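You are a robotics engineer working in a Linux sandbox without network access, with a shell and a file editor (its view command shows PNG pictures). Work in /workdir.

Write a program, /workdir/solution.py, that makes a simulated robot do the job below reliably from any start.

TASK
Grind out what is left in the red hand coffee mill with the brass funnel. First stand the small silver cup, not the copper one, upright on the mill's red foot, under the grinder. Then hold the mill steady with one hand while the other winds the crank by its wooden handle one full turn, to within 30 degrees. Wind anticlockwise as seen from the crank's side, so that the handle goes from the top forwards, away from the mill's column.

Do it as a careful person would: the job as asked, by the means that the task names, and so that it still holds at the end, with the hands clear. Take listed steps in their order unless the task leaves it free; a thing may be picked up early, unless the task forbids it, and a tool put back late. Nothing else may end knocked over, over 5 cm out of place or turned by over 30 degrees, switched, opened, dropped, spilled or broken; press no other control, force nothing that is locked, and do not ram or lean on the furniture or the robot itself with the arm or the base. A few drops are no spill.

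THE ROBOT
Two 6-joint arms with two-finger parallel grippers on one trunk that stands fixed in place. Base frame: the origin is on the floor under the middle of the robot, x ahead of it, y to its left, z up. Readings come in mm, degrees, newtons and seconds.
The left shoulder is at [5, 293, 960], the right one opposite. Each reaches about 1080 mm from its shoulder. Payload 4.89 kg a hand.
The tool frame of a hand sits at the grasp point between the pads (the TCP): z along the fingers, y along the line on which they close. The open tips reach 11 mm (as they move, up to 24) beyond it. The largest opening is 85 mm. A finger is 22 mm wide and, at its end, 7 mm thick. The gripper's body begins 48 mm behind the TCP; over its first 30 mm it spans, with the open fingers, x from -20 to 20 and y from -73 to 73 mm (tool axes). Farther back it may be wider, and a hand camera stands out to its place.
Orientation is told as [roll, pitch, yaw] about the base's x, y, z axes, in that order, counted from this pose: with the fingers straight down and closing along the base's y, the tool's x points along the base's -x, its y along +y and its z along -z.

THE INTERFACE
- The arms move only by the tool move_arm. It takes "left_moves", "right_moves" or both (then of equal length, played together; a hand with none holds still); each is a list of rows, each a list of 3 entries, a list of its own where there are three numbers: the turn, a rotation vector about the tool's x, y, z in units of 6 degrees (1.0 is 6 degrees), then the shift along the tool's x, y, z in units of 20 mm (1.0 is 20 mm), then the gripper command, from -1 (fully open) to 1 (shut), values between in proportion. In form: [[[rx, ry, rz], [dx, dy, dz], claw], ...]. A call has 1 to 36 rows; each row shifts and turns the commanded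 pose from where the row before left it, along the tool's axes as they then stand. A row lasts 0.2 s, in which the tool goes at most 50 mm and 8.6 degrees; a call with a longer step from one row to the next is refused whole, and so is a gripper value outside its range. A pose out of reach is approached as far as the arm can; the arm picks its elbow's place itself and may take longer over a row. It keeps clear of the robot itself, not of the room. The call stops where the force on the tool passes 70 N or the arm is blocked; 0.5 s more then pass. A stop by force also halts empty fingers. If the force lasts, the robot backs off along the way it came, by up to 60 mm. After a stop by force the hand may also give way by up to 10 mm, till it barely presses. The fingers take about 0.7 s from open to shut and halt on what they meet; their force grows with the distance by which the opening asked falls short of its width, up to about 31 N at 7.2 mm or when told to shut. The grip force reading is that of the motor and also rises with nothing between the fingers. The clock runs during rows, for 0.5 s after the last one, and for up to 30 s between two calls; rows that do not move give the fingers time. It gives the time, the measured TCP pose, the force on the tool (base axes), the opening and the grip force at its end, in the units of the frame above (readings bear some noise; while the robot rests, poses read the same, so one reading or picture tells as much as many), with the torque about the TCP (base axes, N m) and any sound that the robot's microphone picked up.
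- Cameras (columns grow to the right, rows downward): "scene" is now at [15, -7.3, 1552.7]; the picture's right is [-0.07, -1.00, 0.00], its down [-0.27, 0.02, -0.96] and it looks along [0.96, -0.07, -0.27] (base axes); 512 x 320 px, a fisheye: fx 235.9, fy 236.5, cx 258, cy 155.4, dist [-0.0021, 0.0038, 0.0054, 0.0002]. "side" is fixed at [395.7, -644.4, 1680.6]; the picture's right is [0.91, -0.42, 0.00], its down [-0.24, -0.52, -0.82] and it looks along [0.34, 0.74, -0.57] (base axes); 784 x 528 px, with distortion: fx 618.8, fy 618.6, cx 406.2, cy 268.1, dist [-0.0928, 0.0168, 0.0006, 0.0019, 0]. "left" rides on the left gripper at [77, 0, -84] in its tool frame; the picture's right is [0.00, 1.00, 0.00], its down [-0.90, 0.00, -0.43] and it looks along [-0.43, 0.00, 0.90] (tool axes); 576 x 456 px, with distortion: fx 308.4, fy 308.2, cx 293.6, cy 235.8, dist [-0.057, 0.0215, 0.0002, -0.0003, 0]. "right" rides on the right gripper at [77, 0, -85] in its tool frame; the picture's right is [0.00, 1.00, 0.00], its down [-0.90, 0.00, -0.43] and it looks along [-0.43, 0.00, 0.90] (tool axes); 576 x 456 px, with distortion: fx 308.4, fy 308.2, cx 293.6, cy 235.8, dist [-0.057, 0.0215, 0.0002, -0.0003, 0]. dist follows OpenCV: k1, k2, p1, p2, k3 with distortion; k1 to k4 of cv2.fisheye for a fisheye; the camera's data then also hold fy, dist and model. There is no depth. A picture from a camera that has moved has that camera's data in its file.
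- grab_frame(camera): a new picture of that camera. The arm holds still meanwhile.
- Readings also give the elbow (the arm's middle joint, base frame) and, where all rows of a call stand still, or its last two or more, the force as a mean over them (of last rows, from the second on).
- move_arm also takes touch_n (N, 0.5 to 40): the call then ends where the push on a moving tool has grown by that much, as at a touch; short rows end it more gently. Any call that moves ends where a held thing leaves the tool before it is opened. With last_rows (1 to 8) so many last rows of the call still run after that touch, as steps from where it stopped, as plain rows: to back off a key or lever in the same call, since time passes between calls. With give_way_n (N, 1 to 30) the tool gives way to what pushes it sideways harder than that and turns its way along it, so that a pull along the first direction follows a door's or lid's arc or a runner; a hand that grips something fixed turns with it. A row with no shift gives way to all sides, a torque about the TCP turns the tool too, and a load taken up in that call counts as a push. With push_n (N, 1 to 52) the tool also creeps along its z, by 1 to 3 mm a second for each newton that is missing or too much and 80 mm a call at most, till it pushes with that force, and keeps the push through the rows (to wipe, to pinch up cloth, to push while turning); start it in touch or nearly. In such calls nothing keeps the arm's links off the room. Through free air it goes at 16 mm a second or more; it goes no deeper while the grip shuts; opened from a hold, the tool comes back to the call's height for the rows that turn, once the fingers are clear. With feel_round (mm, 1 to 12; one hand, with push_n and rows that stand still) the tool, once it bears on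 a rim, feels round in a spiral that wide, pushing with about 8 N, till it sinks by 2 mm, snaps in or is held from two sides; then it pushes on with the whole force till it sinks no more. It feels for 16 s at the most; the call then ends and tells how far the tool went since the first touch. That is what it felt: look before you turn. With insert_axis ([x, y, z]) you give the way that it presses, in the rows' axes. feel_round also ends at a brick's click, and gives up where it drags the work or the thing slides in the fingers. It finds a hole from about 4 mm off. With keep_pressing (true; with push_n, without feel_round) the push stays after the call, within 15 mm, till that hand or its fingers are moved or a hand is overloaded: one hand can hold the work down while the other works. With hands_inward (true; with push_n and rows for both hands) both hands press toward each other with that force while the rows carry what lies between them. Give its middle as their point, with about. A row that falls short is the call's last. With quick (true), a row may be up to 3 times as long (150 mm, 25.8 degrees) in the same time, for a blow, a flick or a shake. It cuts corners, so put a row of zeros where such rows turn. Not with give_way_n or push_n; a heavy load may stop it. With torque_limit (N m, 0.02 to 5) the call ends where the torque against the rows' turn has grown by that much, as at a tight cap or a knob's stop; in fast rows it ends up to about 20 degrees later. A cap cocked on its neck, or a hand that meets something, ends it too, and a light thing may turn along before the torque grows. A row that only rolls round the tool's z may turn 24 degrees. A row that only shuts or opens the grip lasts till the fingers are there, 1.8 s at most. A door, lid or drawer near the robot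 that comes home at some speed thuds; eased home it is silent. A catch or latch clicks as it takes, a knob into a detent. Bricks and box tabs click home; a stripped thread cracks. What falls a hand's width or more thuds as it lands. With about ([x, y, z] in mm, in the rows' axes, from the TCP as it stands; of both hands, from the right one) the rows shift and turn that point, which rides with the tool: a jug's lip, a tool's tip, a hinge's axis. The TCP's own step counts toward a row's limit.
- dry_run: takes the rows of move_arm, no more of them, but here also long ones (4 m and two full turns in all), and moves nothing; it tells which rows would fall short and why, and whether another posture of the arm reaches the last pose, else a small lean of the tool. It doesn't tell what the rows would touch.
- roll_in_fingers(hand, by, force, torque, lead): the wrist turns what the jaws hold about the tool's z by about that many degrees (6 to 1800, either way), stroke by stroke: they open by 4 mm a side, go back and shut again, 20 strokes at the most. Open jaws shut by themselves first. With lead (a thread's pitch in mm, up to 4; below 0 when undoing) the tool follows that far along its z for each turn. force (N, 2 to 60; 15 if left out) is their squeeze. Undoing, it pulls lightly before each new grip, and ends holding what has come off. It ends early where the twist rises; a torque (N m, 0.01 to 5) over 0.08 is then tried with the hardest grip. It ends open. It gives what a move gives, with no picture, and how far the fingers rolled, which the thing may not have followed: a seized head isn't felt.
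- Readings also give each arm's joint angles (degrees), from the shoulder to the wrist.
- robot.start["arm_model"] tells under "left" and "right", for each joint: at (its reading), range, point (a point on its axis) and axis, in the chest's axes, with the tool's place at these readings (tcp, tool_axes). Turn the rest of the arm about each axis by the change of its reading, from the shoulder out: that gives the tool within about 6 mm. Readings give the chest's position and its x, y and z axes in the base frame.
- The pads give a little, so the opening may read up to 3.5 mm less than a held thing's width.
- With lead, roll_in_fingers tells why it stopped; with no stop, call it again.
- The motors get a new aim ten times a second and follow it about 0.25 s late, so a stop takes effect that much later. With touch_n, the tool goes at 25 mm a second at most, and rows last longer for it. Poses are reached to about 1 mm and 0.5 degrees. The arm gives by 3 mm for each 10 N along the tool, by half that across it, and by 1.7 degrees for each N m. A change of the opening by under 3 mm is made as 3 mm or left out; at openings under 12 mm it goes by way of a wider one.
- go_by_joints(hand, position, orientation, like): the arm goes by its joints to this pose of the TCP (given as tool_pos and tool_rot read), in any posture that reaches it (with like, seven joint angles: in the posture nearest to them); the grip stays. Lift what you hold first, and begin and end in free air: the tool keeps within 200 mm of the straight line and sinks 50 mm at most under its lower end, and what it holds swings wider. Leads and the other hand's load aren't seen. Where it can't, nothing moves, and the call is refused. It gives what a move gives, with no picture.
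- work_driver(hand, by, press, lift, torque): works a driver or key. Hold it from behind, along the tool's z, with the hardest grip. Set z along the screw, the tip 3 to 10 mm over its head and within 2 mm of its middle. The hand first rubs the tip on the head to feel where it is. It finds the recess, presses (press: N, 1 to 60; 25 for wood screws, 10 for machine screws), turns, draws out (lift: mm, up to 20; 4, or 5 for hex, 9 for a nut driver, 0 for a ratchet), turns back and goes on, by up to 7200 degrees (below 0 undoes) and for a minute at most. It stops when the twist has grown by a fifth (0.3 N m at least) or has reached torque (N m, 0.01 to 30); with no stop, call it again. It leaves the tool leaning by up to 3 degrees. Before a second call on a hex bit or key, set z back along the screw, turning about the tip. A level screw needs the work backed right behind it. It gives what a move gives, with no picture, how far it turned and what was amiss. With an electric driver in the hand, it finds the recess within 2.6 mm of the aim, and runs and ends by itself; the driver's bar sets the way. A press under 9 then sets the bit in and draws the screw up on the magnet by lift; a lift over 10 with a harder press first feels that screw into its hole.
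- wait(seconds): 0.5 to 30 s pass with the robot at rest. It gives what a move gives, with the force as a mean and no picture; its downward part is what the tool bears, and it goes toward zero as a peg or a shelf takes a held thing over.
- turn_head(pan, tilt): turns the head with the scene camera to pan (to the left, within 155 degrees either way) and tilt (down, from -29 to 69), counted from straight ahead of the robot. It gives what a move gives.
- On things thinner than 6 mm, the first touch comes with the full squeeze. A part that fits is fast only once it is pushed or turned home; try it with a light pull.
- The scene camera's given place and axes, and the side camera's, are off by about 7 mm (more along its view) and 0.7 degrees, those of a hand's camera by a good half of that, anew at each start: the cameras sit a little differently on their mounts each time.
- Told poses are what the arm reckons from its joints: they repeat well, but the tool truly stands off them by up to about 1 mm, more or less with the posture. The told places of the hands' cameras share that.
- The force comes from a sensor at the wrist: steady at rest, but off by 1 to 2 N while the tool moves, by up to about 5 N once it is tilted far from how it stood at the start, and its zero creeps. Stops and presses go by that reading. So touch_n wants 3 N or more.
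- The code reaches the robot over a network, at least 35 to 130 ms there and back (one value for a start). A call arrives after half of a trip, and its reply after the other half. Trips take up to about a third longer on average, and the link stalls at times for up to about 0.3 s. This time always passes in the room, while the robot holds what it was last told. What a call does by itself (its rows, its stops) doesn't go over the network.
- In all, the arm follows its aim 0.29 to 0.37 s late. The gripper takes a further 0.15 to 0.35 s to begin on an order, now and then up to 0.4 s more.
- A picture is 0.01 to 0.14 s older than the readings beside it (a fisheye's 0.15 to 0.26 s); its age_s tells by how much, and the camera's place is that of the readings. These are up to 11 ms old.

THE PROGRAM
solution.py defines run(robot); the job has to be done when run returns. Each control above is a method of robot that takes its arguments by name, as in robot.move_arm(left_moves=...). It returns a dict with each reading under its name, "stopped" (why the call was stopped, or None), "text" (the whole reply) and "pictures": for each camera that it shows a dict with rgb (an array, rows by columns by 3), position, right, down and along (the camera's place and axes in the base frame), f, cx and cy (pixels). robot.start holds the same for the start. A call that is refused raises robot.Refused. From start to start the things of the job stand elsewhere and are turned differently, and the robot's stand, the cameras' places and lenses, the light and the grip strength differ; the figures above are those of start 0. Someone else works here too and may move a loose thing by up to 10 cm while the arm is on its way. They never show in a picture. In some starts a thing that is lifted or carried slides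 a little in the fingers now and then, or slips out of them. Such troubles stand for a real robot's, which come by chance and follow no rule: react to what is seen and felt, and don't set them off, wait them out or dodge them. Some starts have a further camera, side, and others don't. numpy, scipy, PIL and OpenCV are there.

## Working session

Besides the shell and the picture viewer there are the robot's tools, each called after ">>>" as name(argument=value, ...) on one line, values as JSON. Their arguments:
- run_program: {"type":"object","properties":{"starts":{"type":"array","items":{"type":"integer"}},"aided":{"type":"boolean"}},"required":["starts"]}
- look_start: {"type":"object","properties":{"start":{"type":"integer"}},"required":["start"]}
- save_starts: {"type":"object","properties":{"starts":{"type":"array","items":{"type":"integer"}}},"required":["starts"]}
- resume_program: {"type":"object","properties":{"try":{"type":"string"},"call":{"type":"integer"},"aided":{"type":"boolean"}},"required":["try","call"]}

Start 0 reads:
time: 0.0
left_tool_pos: [360.5, 143.3, 1377.9]
left_tool_rot: [-0.1, 0.0, 0.0]
left_contact_force: [0.0, 0.0, 0.0]
left_torque: [0.0, 0.0, 0.0]
left_width: 85.2
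left_grasp_force: 0.2
left_joint angles: [23.4, -3.7, 0.0, 56.7, 53.0, 89.9, 23.5]
left_elbow: [32.0, 424.1, 1384.0]
right_tool_pos: [361.0, -143.9, 1378.0]
right_tool_rot: [0.0, -0.1, -0.1]
right_contact_force: [0.0, 0.0, 0.0]
right_torque: [0.0, 0.0, 0.0]
right_width: 85.2
right_grasp_force: 0.0
right_joint angles: [23.4, -3.7, 0.0, 56.7, 53.1, 90.0, 23.5]
right_elbow: [31.9, -424.0, 1384.0]
chest position: [-0.0, -0.1, 960.0]
chest axes: [[1.0, -0.0004, 0.0], [0.0004, 1.0, 0.0], [0.0, 0.0, 1.0]]
head pan, tilt: [-4.1, 15.6]
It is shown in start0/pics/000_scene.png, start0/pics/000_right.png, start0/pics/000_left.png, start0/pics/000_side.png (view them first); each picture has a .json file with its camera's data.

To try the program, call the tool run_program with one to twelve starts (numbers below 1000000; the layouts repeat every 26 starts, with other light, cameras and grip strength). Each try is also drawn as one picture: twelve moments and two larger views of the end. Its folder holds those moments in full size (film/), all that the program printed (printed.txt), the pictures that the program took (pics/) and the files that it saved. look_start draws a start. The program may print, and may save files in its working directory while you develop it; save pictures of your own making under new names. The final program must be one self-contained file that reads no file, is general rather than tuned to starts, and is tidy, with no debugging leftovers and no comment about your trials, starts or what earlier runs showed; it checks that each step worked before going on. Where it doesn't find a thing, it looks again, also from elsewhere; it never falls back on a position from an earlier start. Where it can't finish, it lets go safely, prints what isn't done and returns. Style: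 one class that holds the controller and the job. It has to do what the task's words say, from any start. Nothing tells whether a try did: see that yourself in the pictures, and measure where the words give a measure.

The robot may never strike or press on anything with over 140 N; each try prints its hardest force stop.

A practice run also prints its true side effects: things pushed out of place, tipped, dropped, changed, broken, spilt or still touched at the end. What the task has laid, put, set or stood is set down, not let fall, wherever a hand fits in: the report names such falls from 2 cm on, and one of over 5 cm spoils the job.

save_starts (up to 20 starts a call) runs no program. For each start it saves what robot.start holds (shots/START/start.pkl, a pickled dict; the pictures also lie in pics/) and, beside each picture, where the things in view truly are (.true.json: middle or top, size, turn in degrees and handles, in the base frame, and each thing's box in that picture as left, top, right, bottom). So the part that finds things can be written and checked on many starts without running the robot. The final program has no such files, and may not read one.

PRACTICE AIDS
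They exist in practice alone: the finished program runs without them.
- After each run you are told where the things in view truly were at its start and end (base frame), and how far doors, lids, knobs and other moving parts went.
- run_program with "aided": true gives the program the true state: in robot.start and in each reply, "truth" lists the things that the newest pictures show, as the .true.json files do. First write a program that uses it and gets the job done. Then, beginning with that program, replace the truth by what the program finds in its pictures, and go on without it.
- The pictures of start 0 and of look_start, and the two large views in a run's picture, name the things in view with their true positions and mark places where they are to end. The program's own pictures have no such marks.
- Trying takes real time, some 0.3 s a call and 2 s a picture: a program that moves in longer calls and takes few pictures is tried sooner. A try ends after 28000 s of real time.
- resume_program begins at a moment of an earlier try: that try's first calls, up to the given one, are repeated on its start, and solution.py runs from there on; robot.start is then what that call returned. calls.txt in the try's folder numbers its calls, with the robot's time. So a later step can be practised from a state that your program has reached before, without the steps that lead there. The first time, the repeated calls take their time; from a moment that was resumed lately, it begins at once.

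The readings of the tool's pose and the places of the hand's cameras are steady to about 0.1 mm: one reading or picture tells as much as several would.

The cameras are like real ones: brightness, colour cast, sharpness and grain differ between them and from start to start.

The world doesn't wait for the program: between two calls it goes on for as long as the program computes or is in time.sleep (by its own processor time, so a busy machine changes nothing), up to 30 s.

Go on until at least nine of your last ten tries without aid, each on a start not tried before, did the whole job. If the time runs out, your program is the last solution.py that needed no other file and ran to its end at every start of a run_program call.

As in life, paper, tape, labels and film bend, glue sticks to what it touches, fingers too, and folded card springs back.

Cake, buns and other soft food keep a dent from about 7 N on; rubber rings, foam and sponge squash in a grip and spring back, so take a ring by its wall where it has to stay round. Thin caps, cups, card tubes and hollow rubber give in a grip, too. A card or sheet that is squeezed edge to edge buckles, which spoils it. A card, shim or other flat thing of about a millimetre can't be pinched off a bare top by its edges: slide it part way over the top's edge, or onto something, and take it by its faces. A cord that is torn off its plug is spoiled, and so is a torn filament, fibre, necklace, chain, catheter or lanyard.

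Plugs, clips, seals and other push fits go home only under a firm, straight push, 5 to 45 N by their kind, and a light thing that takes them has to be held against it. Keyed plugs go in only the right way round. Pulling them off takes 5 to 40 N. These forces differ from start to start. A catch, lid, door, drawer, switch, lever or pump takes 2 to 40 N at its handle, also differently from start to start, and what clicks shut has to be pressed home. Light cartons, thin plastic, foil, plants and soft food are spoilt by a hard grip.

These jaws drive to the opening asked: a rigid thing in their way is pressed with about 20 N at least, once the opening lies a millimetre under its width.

```bash
cd /workdir; ls -laR . | head -50; cat start0/pics/*.json; nproc; free -g; python3 -V; pip list 2>/dev/null | head -60
```

```text
.:
total 16
drwxr-xr-x  4 agent agent 4096 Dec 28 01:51 .
drwxr-xr-x 22 root  root  4096 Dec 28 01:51 ..
drwxr-xr-x  2 agent agent 4096 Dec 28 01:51 pics
drwxr-xr-x  3 agent agent 4096 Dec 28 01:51 start0

./pics:
total 8
drwxr-xr-x 2 agent agent 4096 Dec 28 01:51 .
drwxr-xr-x 4 agent agent 4096 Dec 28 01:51 ..

./start0:
total 12
drwxr-xr-x 3 agent agent 4096 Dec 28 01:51 .
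drwxr-xr-x 4 agent agent 4096 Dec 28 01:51 ..
drwxr-xr-x 2 agent agent 4096 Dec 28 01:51 pics

./start0/pics:
total 1628
drwxr-xr-x 2 agent agent   4096 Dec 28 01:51 .
drwxr-xr-x 3 agent agent   4096 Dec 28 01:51 ..
-rw-r--r-- 1 agent agent    273 Jan  1  1970 000_left.json
-rw-r--r-- 1 agent agent 371716 Jan  1  1970 000_left.png
-rw-r--r-- 1 agent agent    269 Jan  1  1970 000_right.json
-rw-r--r-- 1 agent agent 348493 Jan  1  1970 000_right.png
-rw-r--r-- 1 agent agent    269 Jan  1  1970 000_scene.json
-rw-r--r-- 1 agent agent 286476 Jan  1  1970 000_scene.png
-rw-r--r-- 1 agent agent    273 Jan  1  1970 000_side.json
-rw-r--r-- 1 agent agent 627596 Jan  1  1970 000_side.png
{"position": [284.0, 143.0, 1463.1], "right": [0.0014, 1.0, -0.0016], "down": [0.9027, -0.0006, 0.4302], "along": [0.4302, -0.0019, -0.9027], "f": 308.4, "cx": 293.6, "cy": 235.8, "fy": 308.2, "dist": [-0.057, 0.0215, 0.0002, -0.0003, 0], "model": "radial", "age_s": 0.111}{"position": [284.2, -144.0, 1462.4], "right": [0.0023, 1.0, -0.0004], "down": [0.902, -0.002, 0.4317], "along": [0.4317, -0.0014, -0.902], "f": 308.4, "cx": 293.6, "cy": 235.8, "fy": 308.2, "dist": [-0.057, 0.0215, 0.0002, -0.0003, 0], "model": "radial", "age_s": 0.1}{"position": [15.0, -7.3, 1552.7], "right": [-0.0727, -0.9974, 0.0], "down": [-0.2678, 0.0195, -0.9633], "along": [0.9607, -0.07, -0.2685], "f": 235.9, "cx": 258.0, "cy": 155.4, "fy": 236.5, "dist": [-0.0021, 0.0038, 0.0054, 0.0002], "model": "fisheye", "age_s": 0.194}{"position": [395.7, -644.4, 1680.6], "right": [0.9077, -0.4196, 0.0], "down": [-0.2408, -0.521, -0.8188], "along": [0.3436, 0.7433, -0.574], "f": 618.8, "cx": 406.2, "cy": 268.1, "fy": 618.6, "dist": [-0.0928, 0.0168, 0.0006, 0.0019, 0], "model": "radial", "age_s": 0.089}2
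               total        used        free      shared  buff/cache   available
Mem:               3           0           3           0           0           3
Swap:              0           0           0
Python 3.13.15
```

View /workdir/start0/pics/000_scene.png

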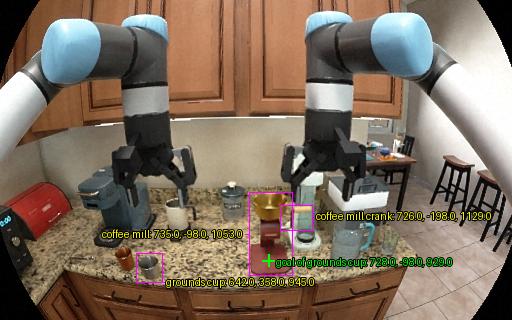

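View /workdir/start0/pics/000_side.png

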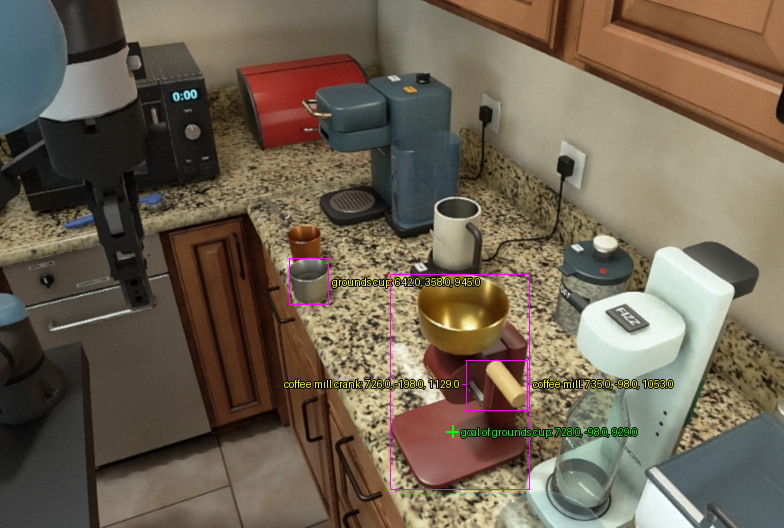

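View /workdir/start0/pics/000_left.png

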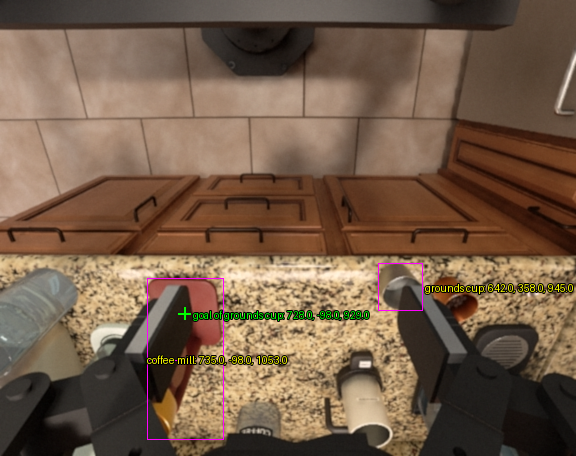

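View /workdir/start0/pics/000_right.png

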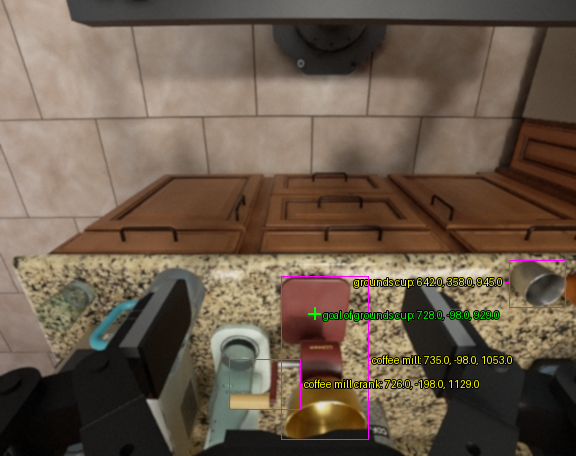

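>>> save_starts(starts=[0,1,2,3,4,5,6,7,8,9,10,11,12,13,14,15,16,17,18,19])

```text
shots/0: start.pkl, pics/000_scene.true.json, pics/000_right.true.json, pics/000_left.true.json, pics/000_side.true.json
shots/1: start.pkl, pics/000_scene.true.json, pics/000_right.true.json, pics/000_left.true.json, pics/000_side.true.json
shots/2: start.pkl, pics/000_scene.true.json, pics/000_right.true.json, pics/000_left.true.json, pics/000_side.true.json
shots/3: start.pkl, pics/000_scene.true.json, pics/000_right.true.json, pics/000_left.true.json, pics/000_side.true.json
shots/4: start.pkl, pics/000_scene.true.json, pics/000_right.true.json, pics/000_left.true.json, pics/000_side.true.json
shots/5: start.pkl, pics/000_scene.true.json, pics/000_right.true.json, pics/000_left.true.json, pics/000_side.true.json
shots/6: start.pkl, pics/000_scene.true.json, pics/000_right.true.json, pics/000_left.true.json, pics/000_side.true.json
shots/7: start.pkl, pics/000_scene.true.json, pics/000_right.true.json, pics/000_left.true.json, pics/000_side.true.json
shots/8: start.pkl, pics/000_scene.true.json, pics/000_right.true.json, pics/000_left.true.json, pics/000_side.true.json
shots/9: start.pkl, pics/000_scene.true.json, pics/000_right.true.json, pics/000_left.true.json, pics/000_side.true.json
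shots/10: start.pkl, pics/000_scene.true.json, pics/000_right.true.json, pics/000_left.true.json, pics/000_side.true.json
shots/11: start.pkl, pics/000_scene.true.json, pics/000_right.true.json, pics/000_left.true.json, pics/000_side.true.json
shots/12: start.pkl, pics/000_scene.true.json, pics/000_right.true.json, pics/000_left.true.json, pics/000_side.true.json
shots/13: start.pkl, pics/000_scene.true.json, pics/000_right.true.json, pics/000_left.true.json, pics/000_side.true.json
shots/14: start.pkl, pics/000_scene.true.json, pics/000_right.true.json, pics/000_left.true.json, pics/000_side.true.json
shots/15: start.pkl, pics/000_scene.true.json, pics/000_right.true.json, pics/000_left.true.json, pics/000_side.true.json
shots/16: start.pkl, pics/000_scene.true.json, pics/000_right.true.json, pics/000_left.true.json, pics/000_side.true.json
shots/17: start.pkl, pics/000_scene.true.json, pics/000_right.true.json, pics/000_left.true.json, pics/000_side.true.json
shots/18: start.pkl, pics/000_scene.true.json, pics/000_right.true.json, pics/000_left.true.json, pics/000_side.true.json
shots/19: start.pkl, pics/000_scene.true.json, pics/000_right.true.json, pics/000_left.true.json, pics/000_side.true.json
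```

```bash
cd /workdir; ls shots shots/0 shots/0/pics; python3 -c "
import numpy, scipy, cv2, PIL; print(numpy.__version__, scipy.__version__, cv2.__version__, PIL.__version__)"; python3 -c "import matplotlib" ; python3 -c "import sklearn"; python3 -c "import torch"; which gcc g++
```

```text
shots:
0
1
10
11
12
13
14
15
16
17
18
19
2
3
4
5
6
7
8
9

shots/0:
pics
start.pkl

shots/0/pics:
000_left.json
000_left.png
000_left.true.json
000_right.json
000_right.png
000_right.true.json
000_scene.json
000_scene.png
000_scene.true.json
000_side.json
000_side.png
000_side.true.json
2.3.5 1.16.1 4.12.0 12.3.0Traceback (most recent call last):
  File "<string>", line 1, in <module>
    import matplotlib
ModuleNotFoundError: No module named 'matplotlib'
Traceback (most recent call last):
  File "<string>", line 1, in <module>
    import sklearn
ModuleNotFoundError: No module named 'sklearn'
Traceback (most recent call last):
  File "<string>", line 1, in <module>
    import torch
ModuleNotFoundError: No module named 'torch'
which: no gcc in (/usr/local/sbin:/usr/local/bin:/usr/sbin:/usr/bin:/sbin:/bin)
which: no g++ in (/usr/local/sbin:/usr/local/bin:/usr/sbin:/usr/bin:/sbin:/bin)
```

>>> save_starts(starts=[20,21,22,23,24,25])

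```text
shots/20: start.pkl, pics/000_scene.true.json, pics/000_right.true.json, pics/000_left.true.json, pics/000_side.true.json
shots/21: start.pkl, pics/000_scene.true.json, pics/000_right.true.json, pics/000_left.true.json, pics/000_side.true.json
shots/22: start.pkl, pics/000_scene.true.json, pics/000_right.true.json, pics/000_left.true.json, pics/000_side.true.json
shots/23: start.pkl, pics/000_scene.true.json, pics/000_right.true.json, pics/000_left.true.json, pics/000_side.true.json
shots/24: start.pkl, pics/000_scene.true.json, pics/000_right.true.json, pics/000_left.true.json, pics/000_side.true.json
shots/25: start.pkl, pics/000_scene.true.json, pics/000_right.true.json, pics/000_left.true.json, pics/000_side.true.json
```

```bash
cd /workdir; cat shots/0/pics/000_side.true.json; echo; python3 -c "
import pickle
s=pickle.load(open('shots/0/start.pkl','rb'))
for k,v in s.items():
    if k=='pictures':
        for c,p in v.items(): print(c,{a:(b if a!='rgb' else b.shape) for a,b in p.items()})
    else: print(k,repr(v))
"
```

```text
{"time_s": 0.0, "things": [{"name": "grounds cup", "centre": [642.0, 358.0, 945.0], "size": [80.0, 76.0, 60.0], "yaw": 96.0, "tilt": 0, "foot_top_z": [915.0, 975.0], "box": [289, 258, 328, 304]}, {"name": "coffee mill foot", "top": [728.0, -98.0, 929.0], "size": [92.0, 92.0], "yaw": -91.0}, {"name": "coffee mill", "centre": [735.0, -98.0, 1053.0], "size": [150.0, 185.0, 275.0], "yaw": -91.0, "tilt": 0, "foot_top_z": [915.0, 1190.0], "box": [390, 274, 529, 489]}, {"name": "coffee mill crank", "centre": [726.0, -198.0, 1129.0], "handles": [[726.0, -218.0, 1147.0]], "moves": "turns", "axis": [-0.02, -1.0, 0.0], "pivot": [727.0, -158.0, 1072.0], "now": -0.0, "shut_open": [0.0, 360.0], "box": [466, 360, 527, 410]}]}
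stopped None
text 'time: 0.0\nleft_tool_pos: [360.5, 143.3, 1377.9]\nleft_tool_rot: [-0.1, 0.0, 0.0]\nleft_contact_force: [0.0, 0.0, 0.0]\nleft_torque: [0.0, 0.0, 0.0]\nleft_width: 85.2\nleft_grasp_force: 0.2\nleft_joint angles: [23.4, -3.7, 0.0, 56.7, 53.0, 89.9, 23.5]\nleft_elbow: [32.0, 424.1, 1384.0]\nright_tool_pos: [361.0, -143.9, 1378.0]\nright_tool_rot: [0.0, -0.1, -0.1]\nright_contact_force: [0.0, 0.0, 0.0]\nright_torque: [0.0, 0.0, 0.0]\nright_width: 85.2\nright_grasp_force: 0.0\nright_joint angles: [23.4, -3.7, 0.0, 56.7, 53.1, 90.0, 23.5]\nright_elbow: [31.9, -424.0, 1384.0]\nchest position: [-0.0, -0.1, 960.0]\nchest axes: [[1.0, -0.0004, 0.0], [0.0004, 1.0, 0.0], [0.0, 0.0, 1.0]]\nhead pan, tilt: [-4.1, 15.6]'
time 0.0
left_tool_pos [360.5, 143.3, 1377.9]
left_tool_rot [-0.1, 0.0, 0.0]
left_contact_force [0.0, 0.0, 0.0]
left_torque [0.0, 0.0, 0.0]
left_width 85.2
left_grasp_force 0.2
left_joint angles [23.4, -3.7, 0.0, 56.7, 53.0, 89.9, 23.5]
left_elbow [32.0, 424.1, 1384.0]
right_tool_pos [361.0, -143.9, 1378.0]
right_tool_rot [0.0, -0.1, -0.1]
right_contact_force [0.0, 0.0, 0.0]
right_torque [0.0, 0.0, 0.0]
right_width 85.2
right_grasp_force 0.0
right_joint angles [23.4, -3.7, 0.0, 56.7, 53.1, 90.0, 23.5]
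right_elbow [31.9, -424.0, 1384.0]
chest position [-0.0, -0.1, 960.0]
chest axes [[1.0, -0.0004, 0.0], [0.0004, 1.0, 0.0], [0.0, 0.0, 1.0]]
head pan, tilt [-4.1, 15.6]
scene {'position': array([  15. ,   -7.3, 1552.7]), 'right': array([-0.0727, -0.9974,  0.    ]), 'down': array([-0.2678,  0.0195, -0.9633]), 'along': array([ 0.9607, -0.07  , -0.2685]), 'f': 235.9, 'cx': 258.0, 'cy': 155.4, 'fy': 236.5, 'dist': array([-0.0021,  0.0038,  0.0054,  0.0002]), 'model': 'fisheye', 'age_s': 0.194, 'rgb': (320, 512, 3)}
right {'position': array([ 284.2, -144. , 1462.4]), 'right': array([ 2.3e-03,  1.0e+00, -4.0e-04]), 'down': array([ 0.902 , -0.002 ,  0.4317]), 'along': array([ 0.4317, -0.0014, -0.902 ]), 'f': 308.4, 'cx': 293.6, 'cy': 235.8, 'fy': 308.2, 'dist': array([-0.057 ,  0.0215,  0.0002, -0.0003,  0.    ]), 'model': 'radial', 'age_s': 0.1, 'rgb': (456, 576, 3)}
left {'position': array([ 284. ,  143. , 1463.1]), 'right': array([ 0.0014,  1.    , -0.0016]), 'down': array([ 9.027e-01, -6.000e-04,  4.302e-01]), 'along': array([ 0.4302, -0.0019, -0.9027]), 'f': 308.4, 'cx': 293.6, 'cy': 235.8, 'fy': 308.2, 'dist': array([-0.057 ,  0.0215,  0.0002, -0.0003,  0.    ]), 'model': 'radial', 'age_s': 0.111, 'rgb': (456, 576, 3)}
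side {'position': array([ 395.7, -644.4, 1680.6]), 'right': array([ 0.9077, -0.4196,  0.    ]), 'down': array([-0.2408, -0.521 , -0.8188]), 'along': array([ 0.3436,  0.7433, -0.574 ]), 'f': 618.8, 'cx': 406.2, 'cy': 268.1, 'fy': 618.6, 'dist': array([-0.0928,  0.0168,  0.0006,  0.0019,  0.    ]), 'model': 'radial', 'age_s': 0.089, 'rgb': (528, 784, 3)}
arm_model {'left': {'at': [23.43, -3.71, 0.0, 56.7, 53.02, 89.91, 23.45], 'range': [[-170.0, 170.0], [-95.0, 112.0], [0.0, 0.0], [2.0, 164.0], [-66.0, 273.0], [-170.0, 170.0], [-175.0, 175.0]], 'point': [[60.0, 420.0, 0.0], [5.1, 293.4, 0.0], [5.1, 293.4, 0.0], [32.0, 424.5, 424.1], [319.2, 300.0, 660.1], [268.7, 183.5, 660.1], [360.4, 143.6, 560.1]], 'axis': [[0.0, 0.0, -1.0], [0.3977, 0.9175, 0.0], [0.0, 0.0, 0.0], [0.3977, 0.9175, 0.0], [-0.3977, -0.9175, 0.0], [0.9175, -0.3977, 0.0004], [0.0002, 0.0016, 1.0]], 'slides': [False, False, False, False, False, False, False], 'tcp': [360.4, 143.3, 418.0], 'tool_axes': [[-1.0, -0.0003, 0.0002], [-0.0003, 1.0, -0.0016], [-0.0002, -0.0016, -1.0]]}, 'right': {'at': [23.43, -3.68, 0.0, 56.71, 53.09, 90.04, 23.47], 'range': [[-170.0, 170.0], [-95.0, 112.0], [0.0, 0.0], [2.0, 164.0], [-66.0, 273.0], [-170.0, 170.0], [-175.0, 175.0]], 'point': [[60.0, -420.0, 0.0], [5.1, -293.4, 0.0], [5.1, -293.4, 0.0], [32.2, -424.4, 424.1], [319.5, -299.9, 659.9], [269.0, -183.4, 659.9], [360.9, -143.6, 560.0]], 'axis': [[0.0, 0.0, 1.0], [-0.3977, 0.9175, 0.0], [0.0, 0.0, 0.0], [-0.3977, 0.9175, 0.0], [0.3977, -0.9175, 0.0], [-0.9175, -0.3977, -0.0011], [0.0013, -0.0003, -1.0]], 'slides': [False, False, False, False, False, False, False], 'tcp': [361.1, -143.7, 417.9], 'tool_axes': [[-1.0, 0.0006, -0.0013], [0.0006, 1.0, -0.0003], [0.0013, -0.0003, -1.0]]}}
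```

```bash
cd /workdir; cat > tab.py <<'E'
import json,pickle,glob,sys
for s in map(int,sys.argv[1:]) if len(sys.argv)>1 else range(26):
    T={}
    for f in sorted(glob.glob(f'shots/{s}/pics/*.true.json')):
        for t in json.load(open(f))['things']: T[t['name']]=t
    st=pickle.load(open(f'shots/{s}/start.pkl','rb'))
    c=T.get('grounds cup');m=T.get('coffee mill');k=T.get('coffee mill crank');f=T.get('coffee mill foot')
    print(s,'cup',c and (c['centre'],c['size'],c['yaw']),'mill',m['centre'],m['size'],m['yaw'],'foot',f['top'],'crank',k['pivot'],k['handles'],k['now'],k['axis'], [n for n in T if n not in('grounds cup','coffee mill','coffee mill crank','coffee mill foot')])
    print('    ',st['left_tool_pos'],st['right_tool_pos'],st['chest position'],st['head pan, tilt'],list(st['pictures']))
E
python3 tab.py
cat > mont.py <<'E'
import sys
from PIL import Image, ImageDraw
def mont(files,cols,out,scale=1.0,labels=None):
    ims=[Image.open(f).convert('RGB') if isinstance(f,str) else (Image.fromarray(f) if not isinstance(f,Image.Image) else f) for f in files]
    w=int(max(i.width for i in ims)*scale);h=int(max(i.height for i in ims)*scale)
    rows=(len(ims)+cols-1)//cols
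    M=Image.new('RGB',(w*cols,h*rows))
    for n,i in enumerate(ims):
        i=i.resize((int(i.width*scale),int(i.height*scale)),Image.LANCZOS)
        if labels: ImageDraw.Draw(i).text((3,3),str(labels[n]),fill=(255,255,0))
        M.paste(i,((n%cols)*w,(n//cols)*h))
    M.save(out)
E
mkdir -p v; python3 -c "
from mont import mont
mont([f'shots/{s}/pics/000_side.png' for s in range(12)],3,'v/a.png',0.8,list(range(12)))
mont([f'shots/{s}/pics/000_side.png' for s in range(12,26)],4,'v/b.png',0.62,list(range(12,26)))
"
```

```text
0 cup ([642.0, 358.0, 945.0], [80.0, 76.0, 60.0], 96.0) mill [735.0, -98.0, 1053.0] [150.0, 185.0, 275.0] -91.0 foot [728.0, -98.0, 929.0] crank [727.0, -158.0, 1072.0] [[726.0, -218.0, 1147.0]] -0.0 [-0.02, -1.0, 0.0] []
     [360.5, 143.3, 1377.9] [361.0, -143.9, 1378.0] [-0.0, -0.1, 960.0] [-4.1, 15.6] ['scene', 'right', 'left', 'side']
1 cup ([882.0, 42.0, 945.0], [80.0, 76.0, 60.0], 52.0) mill [724.0, -33.0, 1053.0] [150.0, 185.0, 275.0] -176.0 foot [723.0, -25.0, 929.0] crank [663.0, -30.0, 1072.0] [[603.0, -34.0, 1147.0]] -0.0 [-1.0, -0.07, 0.0] []
     [363.2, 136.6, 1400.3] [363.9, -134.1, 1378.3] [-0.0, 0.0, 960.1] [-25.8, 44.2] ['scene', 'right', 'left', 'side']
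2 cup ([852.0, 253.0, 945.0], [80.0, 76.0, 60.0], -171.0) mill [830.0, -3.0, 1053.0] [150.0, 185.0, 275.0] 167.0 foot [832.0, 5.0, 929.0] crank [774.0, 18.0, 1072.0] [[715.0, 32.0, 1147.0]] -0.0 [-0.97, 0.23, 0.0] []
     [330.9, 202.6, 1378.3] [367.8, -123.8, 1377.8] [-0.1, -0.0, 959.9] [-0.7, 47.3] ['scene', 'right', 'left', 'side']
3 cup ([800.0, 300.0, 945.0], [80.0, 76.0, 60.0], 118.0) mill [850.0, -14.0, 1053.0] [150.0, 185.0, 275.0] -168.0 foot [848.0, -6.0, 929.0] crank [789.0, -18.0, 1072.0] [[730.0, -30.0, 1147.0]] -0.0 [-0.98, -0.2, 0.0] []
     [351.5, 164.4, 1377.8] [369.2, -119.4, 1377.9] [0.1, -0.1, 960.1] [-14.6, 53.2] ['scene', 'right', 'left', 'side']
4 cup ([717.0, -540.0, 945.0], [80.0, 76.0, 60.0], -28.0) mill [762.0, -767.0, 1053.0] [150.0, 185.0, 275.0] 126.0 foot [768.0, -762.0, 929.0] crank [733.0, -714.0, 1072.0] [[698.0, -665.0, 1147.0]] -0.0 [-0.58, 0.81, 0.0] []
     [380.3, -75.9, 1377.8] [286.2, -379.6, 1378.2] [-0.2, 0.1, 960.0] [-49.3, 15.7] ['scene', 'right', 'left', 'side']
5 cup ([779.0, -612.0, 945.0], [80.0, 76.0, 60.0], 77.0) mill [525.0, -891.0, 1053.0] [150.0, 185.0, 275.0] 71.0 foot [532.0, -893.0, 929.0] crank [552.0, -836.0, 1072.0] [[571.0, -779.0, 1147.0]] -0.0 [0.32, 0.95, 0.0] []
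     [387.4, -18.1, 1378.0] [236.9, -306.7, 1377.9] [-0.0, -0.0, 960.0] [-61.5, 6.3] ['scene', 'right', 'left', 'side']
6 cup ([658.0, 72.0, 945.0], [80.0, 76.0, 60.0], -84.0) mill [832.0, -37.0, 1053.0] [150.0, 185.0, 275.0] 173.0 foot [833.0, -29.0, 929.0] crank [773.0, -23.0, 1072.0] [[714.0, -16.0, 1147.0]] -0.0 [-0.99, 0.11, 0.0] []
     [369.7, 118.0, 1377.8] [356.8, -151.2, 1378.6] [-0.1, 0.0, 959.8] [-14.9, 50.1] ['scene', 'right', 'left', 'side']
7 cup ([709.0, 168.0, 945.0], [80.0, 76.0, 60.0], 113.0) mill [808.0, -158.0, 1053.0] [150.0, 185.0, 275.0] 164.0 foot [810.0, -151.0, 929.0] crank [752.0, -135.0, 1072.0] [[694.0, -119.0, 1147.0]] -0.0 [-0.96, 0.27, 0.0] []
     [358.9, 147.6, 1377.6] [320.7, -217.7, 1377.9] [-0.1, 0.0, 960.0] [-23.5, 31.9] ['scene', 'right', 'left', 'side']
8 cup ([757.0, 306.0, 945.0], [80.0, 76.0, 60.0], -89.0) mill [753.0, -101.0, 1053.0] [150.0, 185.0, 275.0] -141.0 foot [748.0, -95.0, 929.0] crank [702.0, -133.0, 1072.0] [[655.0, -171.0, 1147.0]] -0.0 [-0.77, -0.63, 0.0] []
     [370.3, 116.4, 1378.1] [358.7, -148.0, 1398.1] [0.0, -0.1, 959.9] [-8.7, 20.4] ['scene', 'right', 'left', 'side']
9 cup ([772.0, -608.0, 945.0], [80.0, 76.0, 60.0], 1.0) mill [781.0, -882.0, 1053.0] [150.0, 185.0, 275.0] 137.0 foot [786.0, -877.0, 929.0] crank [742.0, -836.0, 1072.0] [[698.0, -795.0, 1147.0]] -0.0 [-0.73, 0.68, 0.0] []
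     [386.1, -34.7, 1377.9] [259.3, -397.3, 1423.6] [0.0, 0.1, 960.1] [-61.5, 35.6] ['scene', 'right', 'left', 'side']
10 cup ([1009.0, -25.0, 945.0], [80.0, 76.0, 60.0], 157.0) mill [799.0, -276.0, 1053.0] [150.0, 185.0, 275.0] 171.0 foot [800.0, -269.0, 929.0] crank [741.0, -259.0, 1072.0] [[682.0, -250.0, 1147.0]] -0.0 [-0.99, 0.16, 0.0] []
     [382.8, 64.5, 1378.0] [323.3, -214.3, 1377.6] [0.1, 0.0, 960.0] [-13.8, 42.0] ['scene', 'right', 'left', 'side']
11 cup ([843.0, 51.0, 945.0], [80.0, 76.0, 60.0], -8.0) mill [720.0, -274.0, 1053.0] [150.0, 185.0, 275.0] -176.0 foot [720.0, -266.0, 929.0] crank [660.0, -271.0, 1072.0] [[600.0, -275.0, 1147.0]] -0.0 [-1.0, -0.07, 0.0] []
     [387.7, 15.3, 1377.8] [347.0, -322.9, 1409.4] [0.2, 0.0, 960.3] [0.9, 49.8] ['scene', 'right', 'left', 'side']
12 cup ([698.0, 244.0, 945.0], [80.0, 76.0, 60.0], 152.0) mill [763.0, -103.0, 1053.0] [150.0, 185.0, 275.0] 180.0 foot [763.0, -95.0, 929.0] crank [703.0, -95.0, 1072.0] [[643.0, -94.0, 1147.0]] -0.0 [-1.0, 0.01, 0.0] []
     [360.8, 143.2, 1377.9] [361.9, -138.5, 1377.9] [0.1, 0.2, 959.8] [11.2, 21.2] ['scene', 'right', 'left', 'side']
13 cup ([799.0, 233.0, 945.0], [80.0, 76.0, 60.0], -46.0) mill [836.0, -72.0, 1053.0] [150.0, 185.0, 275.0] -123.0 foot [830.0, -68.0, 929.0] crank [797.0, -119.0, 1072.0] [[765.0, -169.0, 1147.0]] -0.0 [-0.54, -0.84, 0.0] []
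     [358.6, 148.4, 1422.6] [360.6, -143.5, 1378.2] [0.1, 0.0, 959.9] [-4.2, 9.1] ['scene', 'right', 'left', 'side']
14 cup ([926.0, 95.0, 945.0], [80.0, 76.0, 60.0], 81.0) mill [843.0, -63.0, 1053.0] [150.0, 185.0, 275.0] -102.0 foot [836.0, -61.0, 929.0] crank [823.0, -120.0, 1072.0] [[811.0, -178.0, 1147.0]] -0.0 [-0.21, -0.98, 0.0] []
     [368.7, 120.8, 1416.1] [332.3, -199.1, 1377.7] [0.1, 0.1, 960.0] [0.8, 33.3] ['scene', 'right', 'left', 'side']
15 cup ([762.0, 603.0, 945.0], [80.0, 76.0, 60.0], 31.0) mill [777.0, 345.0, 1053.0] [150.0, 185.0, 275.0] -118.0 foot [770.0, 349.0, 929.0] crank [742.0, 296.0, 1072.0] [[714.0, 243.0, 1147.0]] -0.0 [-0.47, -0.88, 0.0] []
     [290.4, 375.1, 1404.2] [388.1, -10.1, 1377.2] [-0.0, -0.1, 959.9] [8.2, 29.0] ['scene', 'right', 'left', 'side']
16 cup ([816.0, 245.0, 945.0], [80.0, 76.0, 60.0], -135.0) mill [892.0, -144.0, 1053.0] [150.0, 185.0, 275.0] -129.0 foot [886.0, -139.0, 929.0] crank [848.0, -185.0, 1072.0] [[810.0, -232.0, 1147.0]] -0.0 [-0.63, -0.77, 0.0] []
     [372.9, 108.3, 1377.2] [340.8, -186.1, 1378.4] [-0.1, 0.1, 960.1] [-9.1, 19.5] ['scene', 'right', 'left', 'side']
17 cup ([780.0, 295.0, 945.0], [80.0, 76.0, 60.0], 2.0) mill [797.0, 1.0, 1053.0] [150.0, 185.0, 275.0] -177.0 foot [797.0, 9.0, 929.0] crank [737.0, 6.0, 1072.0] [[677.0, 3.0, 1147.0]] -0.0 [-1.0, -0.05, 0.0] []
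     [354.2, 158.1, 1378.5] [371.8, -114.1, 1377.2] [0.3, -0.0, 960.0] [17.5, 21.6] ['scene', 'right', 'left', 'side']
18 cup ([904.0, 47.0, 945.0], [80.0, 76.0, 60.0], -25.0) mill [851.0, -153.0, 1053.0] [150.0, 185.0, 275.0] -146.0 foot [847.0, -146.0, 929.0] crank [797.0, -180.0, 1072.0] [[748.0, -214.0, 1147.0]] -0.0 [-0.83, -0.56, 0.0] []
     [384.1, 54.4, 1408.0] [331.5, -201.6, 1377.6] [0.2, 0.0, 960.0] [5.9, 33.9] ['scene', 'right', 'left', 'side']
19 cup ([795.0, -50.0, 945.0], [80.0, 76.0, 60.0], 170.0) mill [954.0, -59.0, 1053.0] [150.0, 185.0, 275.0] 179.0 foot [954.0, -51.0, 929.0] crank [894.0, -51.0, 1072.0] [[834.0, -50.0, 1147.0]] -0.0 [-1.0, 0.01, 0.0] []
     [370.3, 116.5, 1377.8] [347.5, -173.0, 1377.9] [-0.2, 0.0, 959.9] [2.4, 16.0] ['scene', 'right', 'left', 'side']
20 cup ([715.0, 279.0, 945.0], [80.0, 76.0, 60.0], -53.0) mill [887.0, -17.0, 1053.0] [150.0, 185.0, 275.0] -119.0 foot [880.0, -13.0, 929.0] crank [851.0, -66.0, 1072.0] [[822.0, -119.0, 1147.0]] -0.0 [-0.48, -0.88, 0.0] []
     [352.9, 163.2, 1378.1] [357.4, -151.5, 1403.6] [-0.1, 0.0, 959.9] [4.1, 34.8] ['scene', 'right', 'left', 'side']
21 cup ([871.0, 248.0, 945.0], [80.0, 76.0, 60.0], -21.0) mill [805.0, -138.0, 1053.0] [150.0, 185.0, 275.0] -144.0 foot [801.0, -132.0, 929.0] crank [752.0, -167.0, 1072.0] [[704.0, -202.0, 1147.0]] -0.0 [-0.81, -0.58, 0.0] []
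     [359.9, 145.4, 1378.1] [327.4, -208.9, 1378.1] [-0.1, -0.0, 960.0] [-5.1, 15.7] ['scene', 'right', 'left', 'side']
22 cup ([673.0, 337.0, 945.0], [80.0, 76.0, 60.0], -130.0) mill [753.0, -130.0, 1053.0] [150.0, 185.0, 275.0] -171.0 foot [752.0, -122.0, 929.0] crank [693.0, -132.0, 1072.0] [[633.0, -141.0, 1147.0]] -0.0 [-0.99, -0.15, 0.0] []
     [359.9, 144.6, 1377.9] [354.9, -155.9, 1400.0] [-0.1, -0.1, 960.1] [10.5, 44.4] ['scene', 'right', 'left', 'side']
23 cup ([707.0, 364.0, 945.0], [80.0, 76.0, 60.0], -159.0) mill [787.0, -17.0, 1053.0] [150.0, 185.0, 275.0] 136.0 foot [792.0, -12.0, 929.0] crank [749.0, 30.0, 1072.0] [[706.0, 72.0, 1147.0]] -0.0 [-0.71, 0.7, 0.0] []
     [344.3, 178.6, 1377.8] [371.3, -112.8, 1378.1] [0.0, -0.1, 960.1] [18.9, 21.3] ['scene', 'right', 'left', 'side']
24 cup ([750.0, 98.0, 945.0], [80.0, 76.0, 60.0], 101.0) mill [907.0, -97.0, 1053.0] [150.0, 185.0, 275.0] -140.0 foot [902.0, -91.0, 929.0] crank [856.0, -130.0, 1072.0] [[810.0, -169.0, 1147.0]] -0.0 [-0.76, -0.65, 0.0] []
     [373.5, 105.2, 1377.8] [341.2, -185.3, 1377.6] [-0.0, -0.1, 959.9] [9.1, 24.4] ['scene', 'right', 'left', 'side']
25 cup ([752.0, 178.0, 945.0], [80.0, 76.0, 60.0], -72.0) mill [775.0, -212.0, 1053.0] [150.0, 185.0, 275.0] 118.0 foot [782.0, -208.0, 929.0] crank [754.0, -155.0, 1072.0] [[725.0, -102.0, 1147.0]] -0.0 [-0.47, 0.88, 0.0] []
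     [373.3, 106.0, 1377.7] [353.0, -161.6, 1377.9] [0.0, -0.1, 960.0] [5.3, 11.6] ['scene', 'right', 'left', 'side']
```

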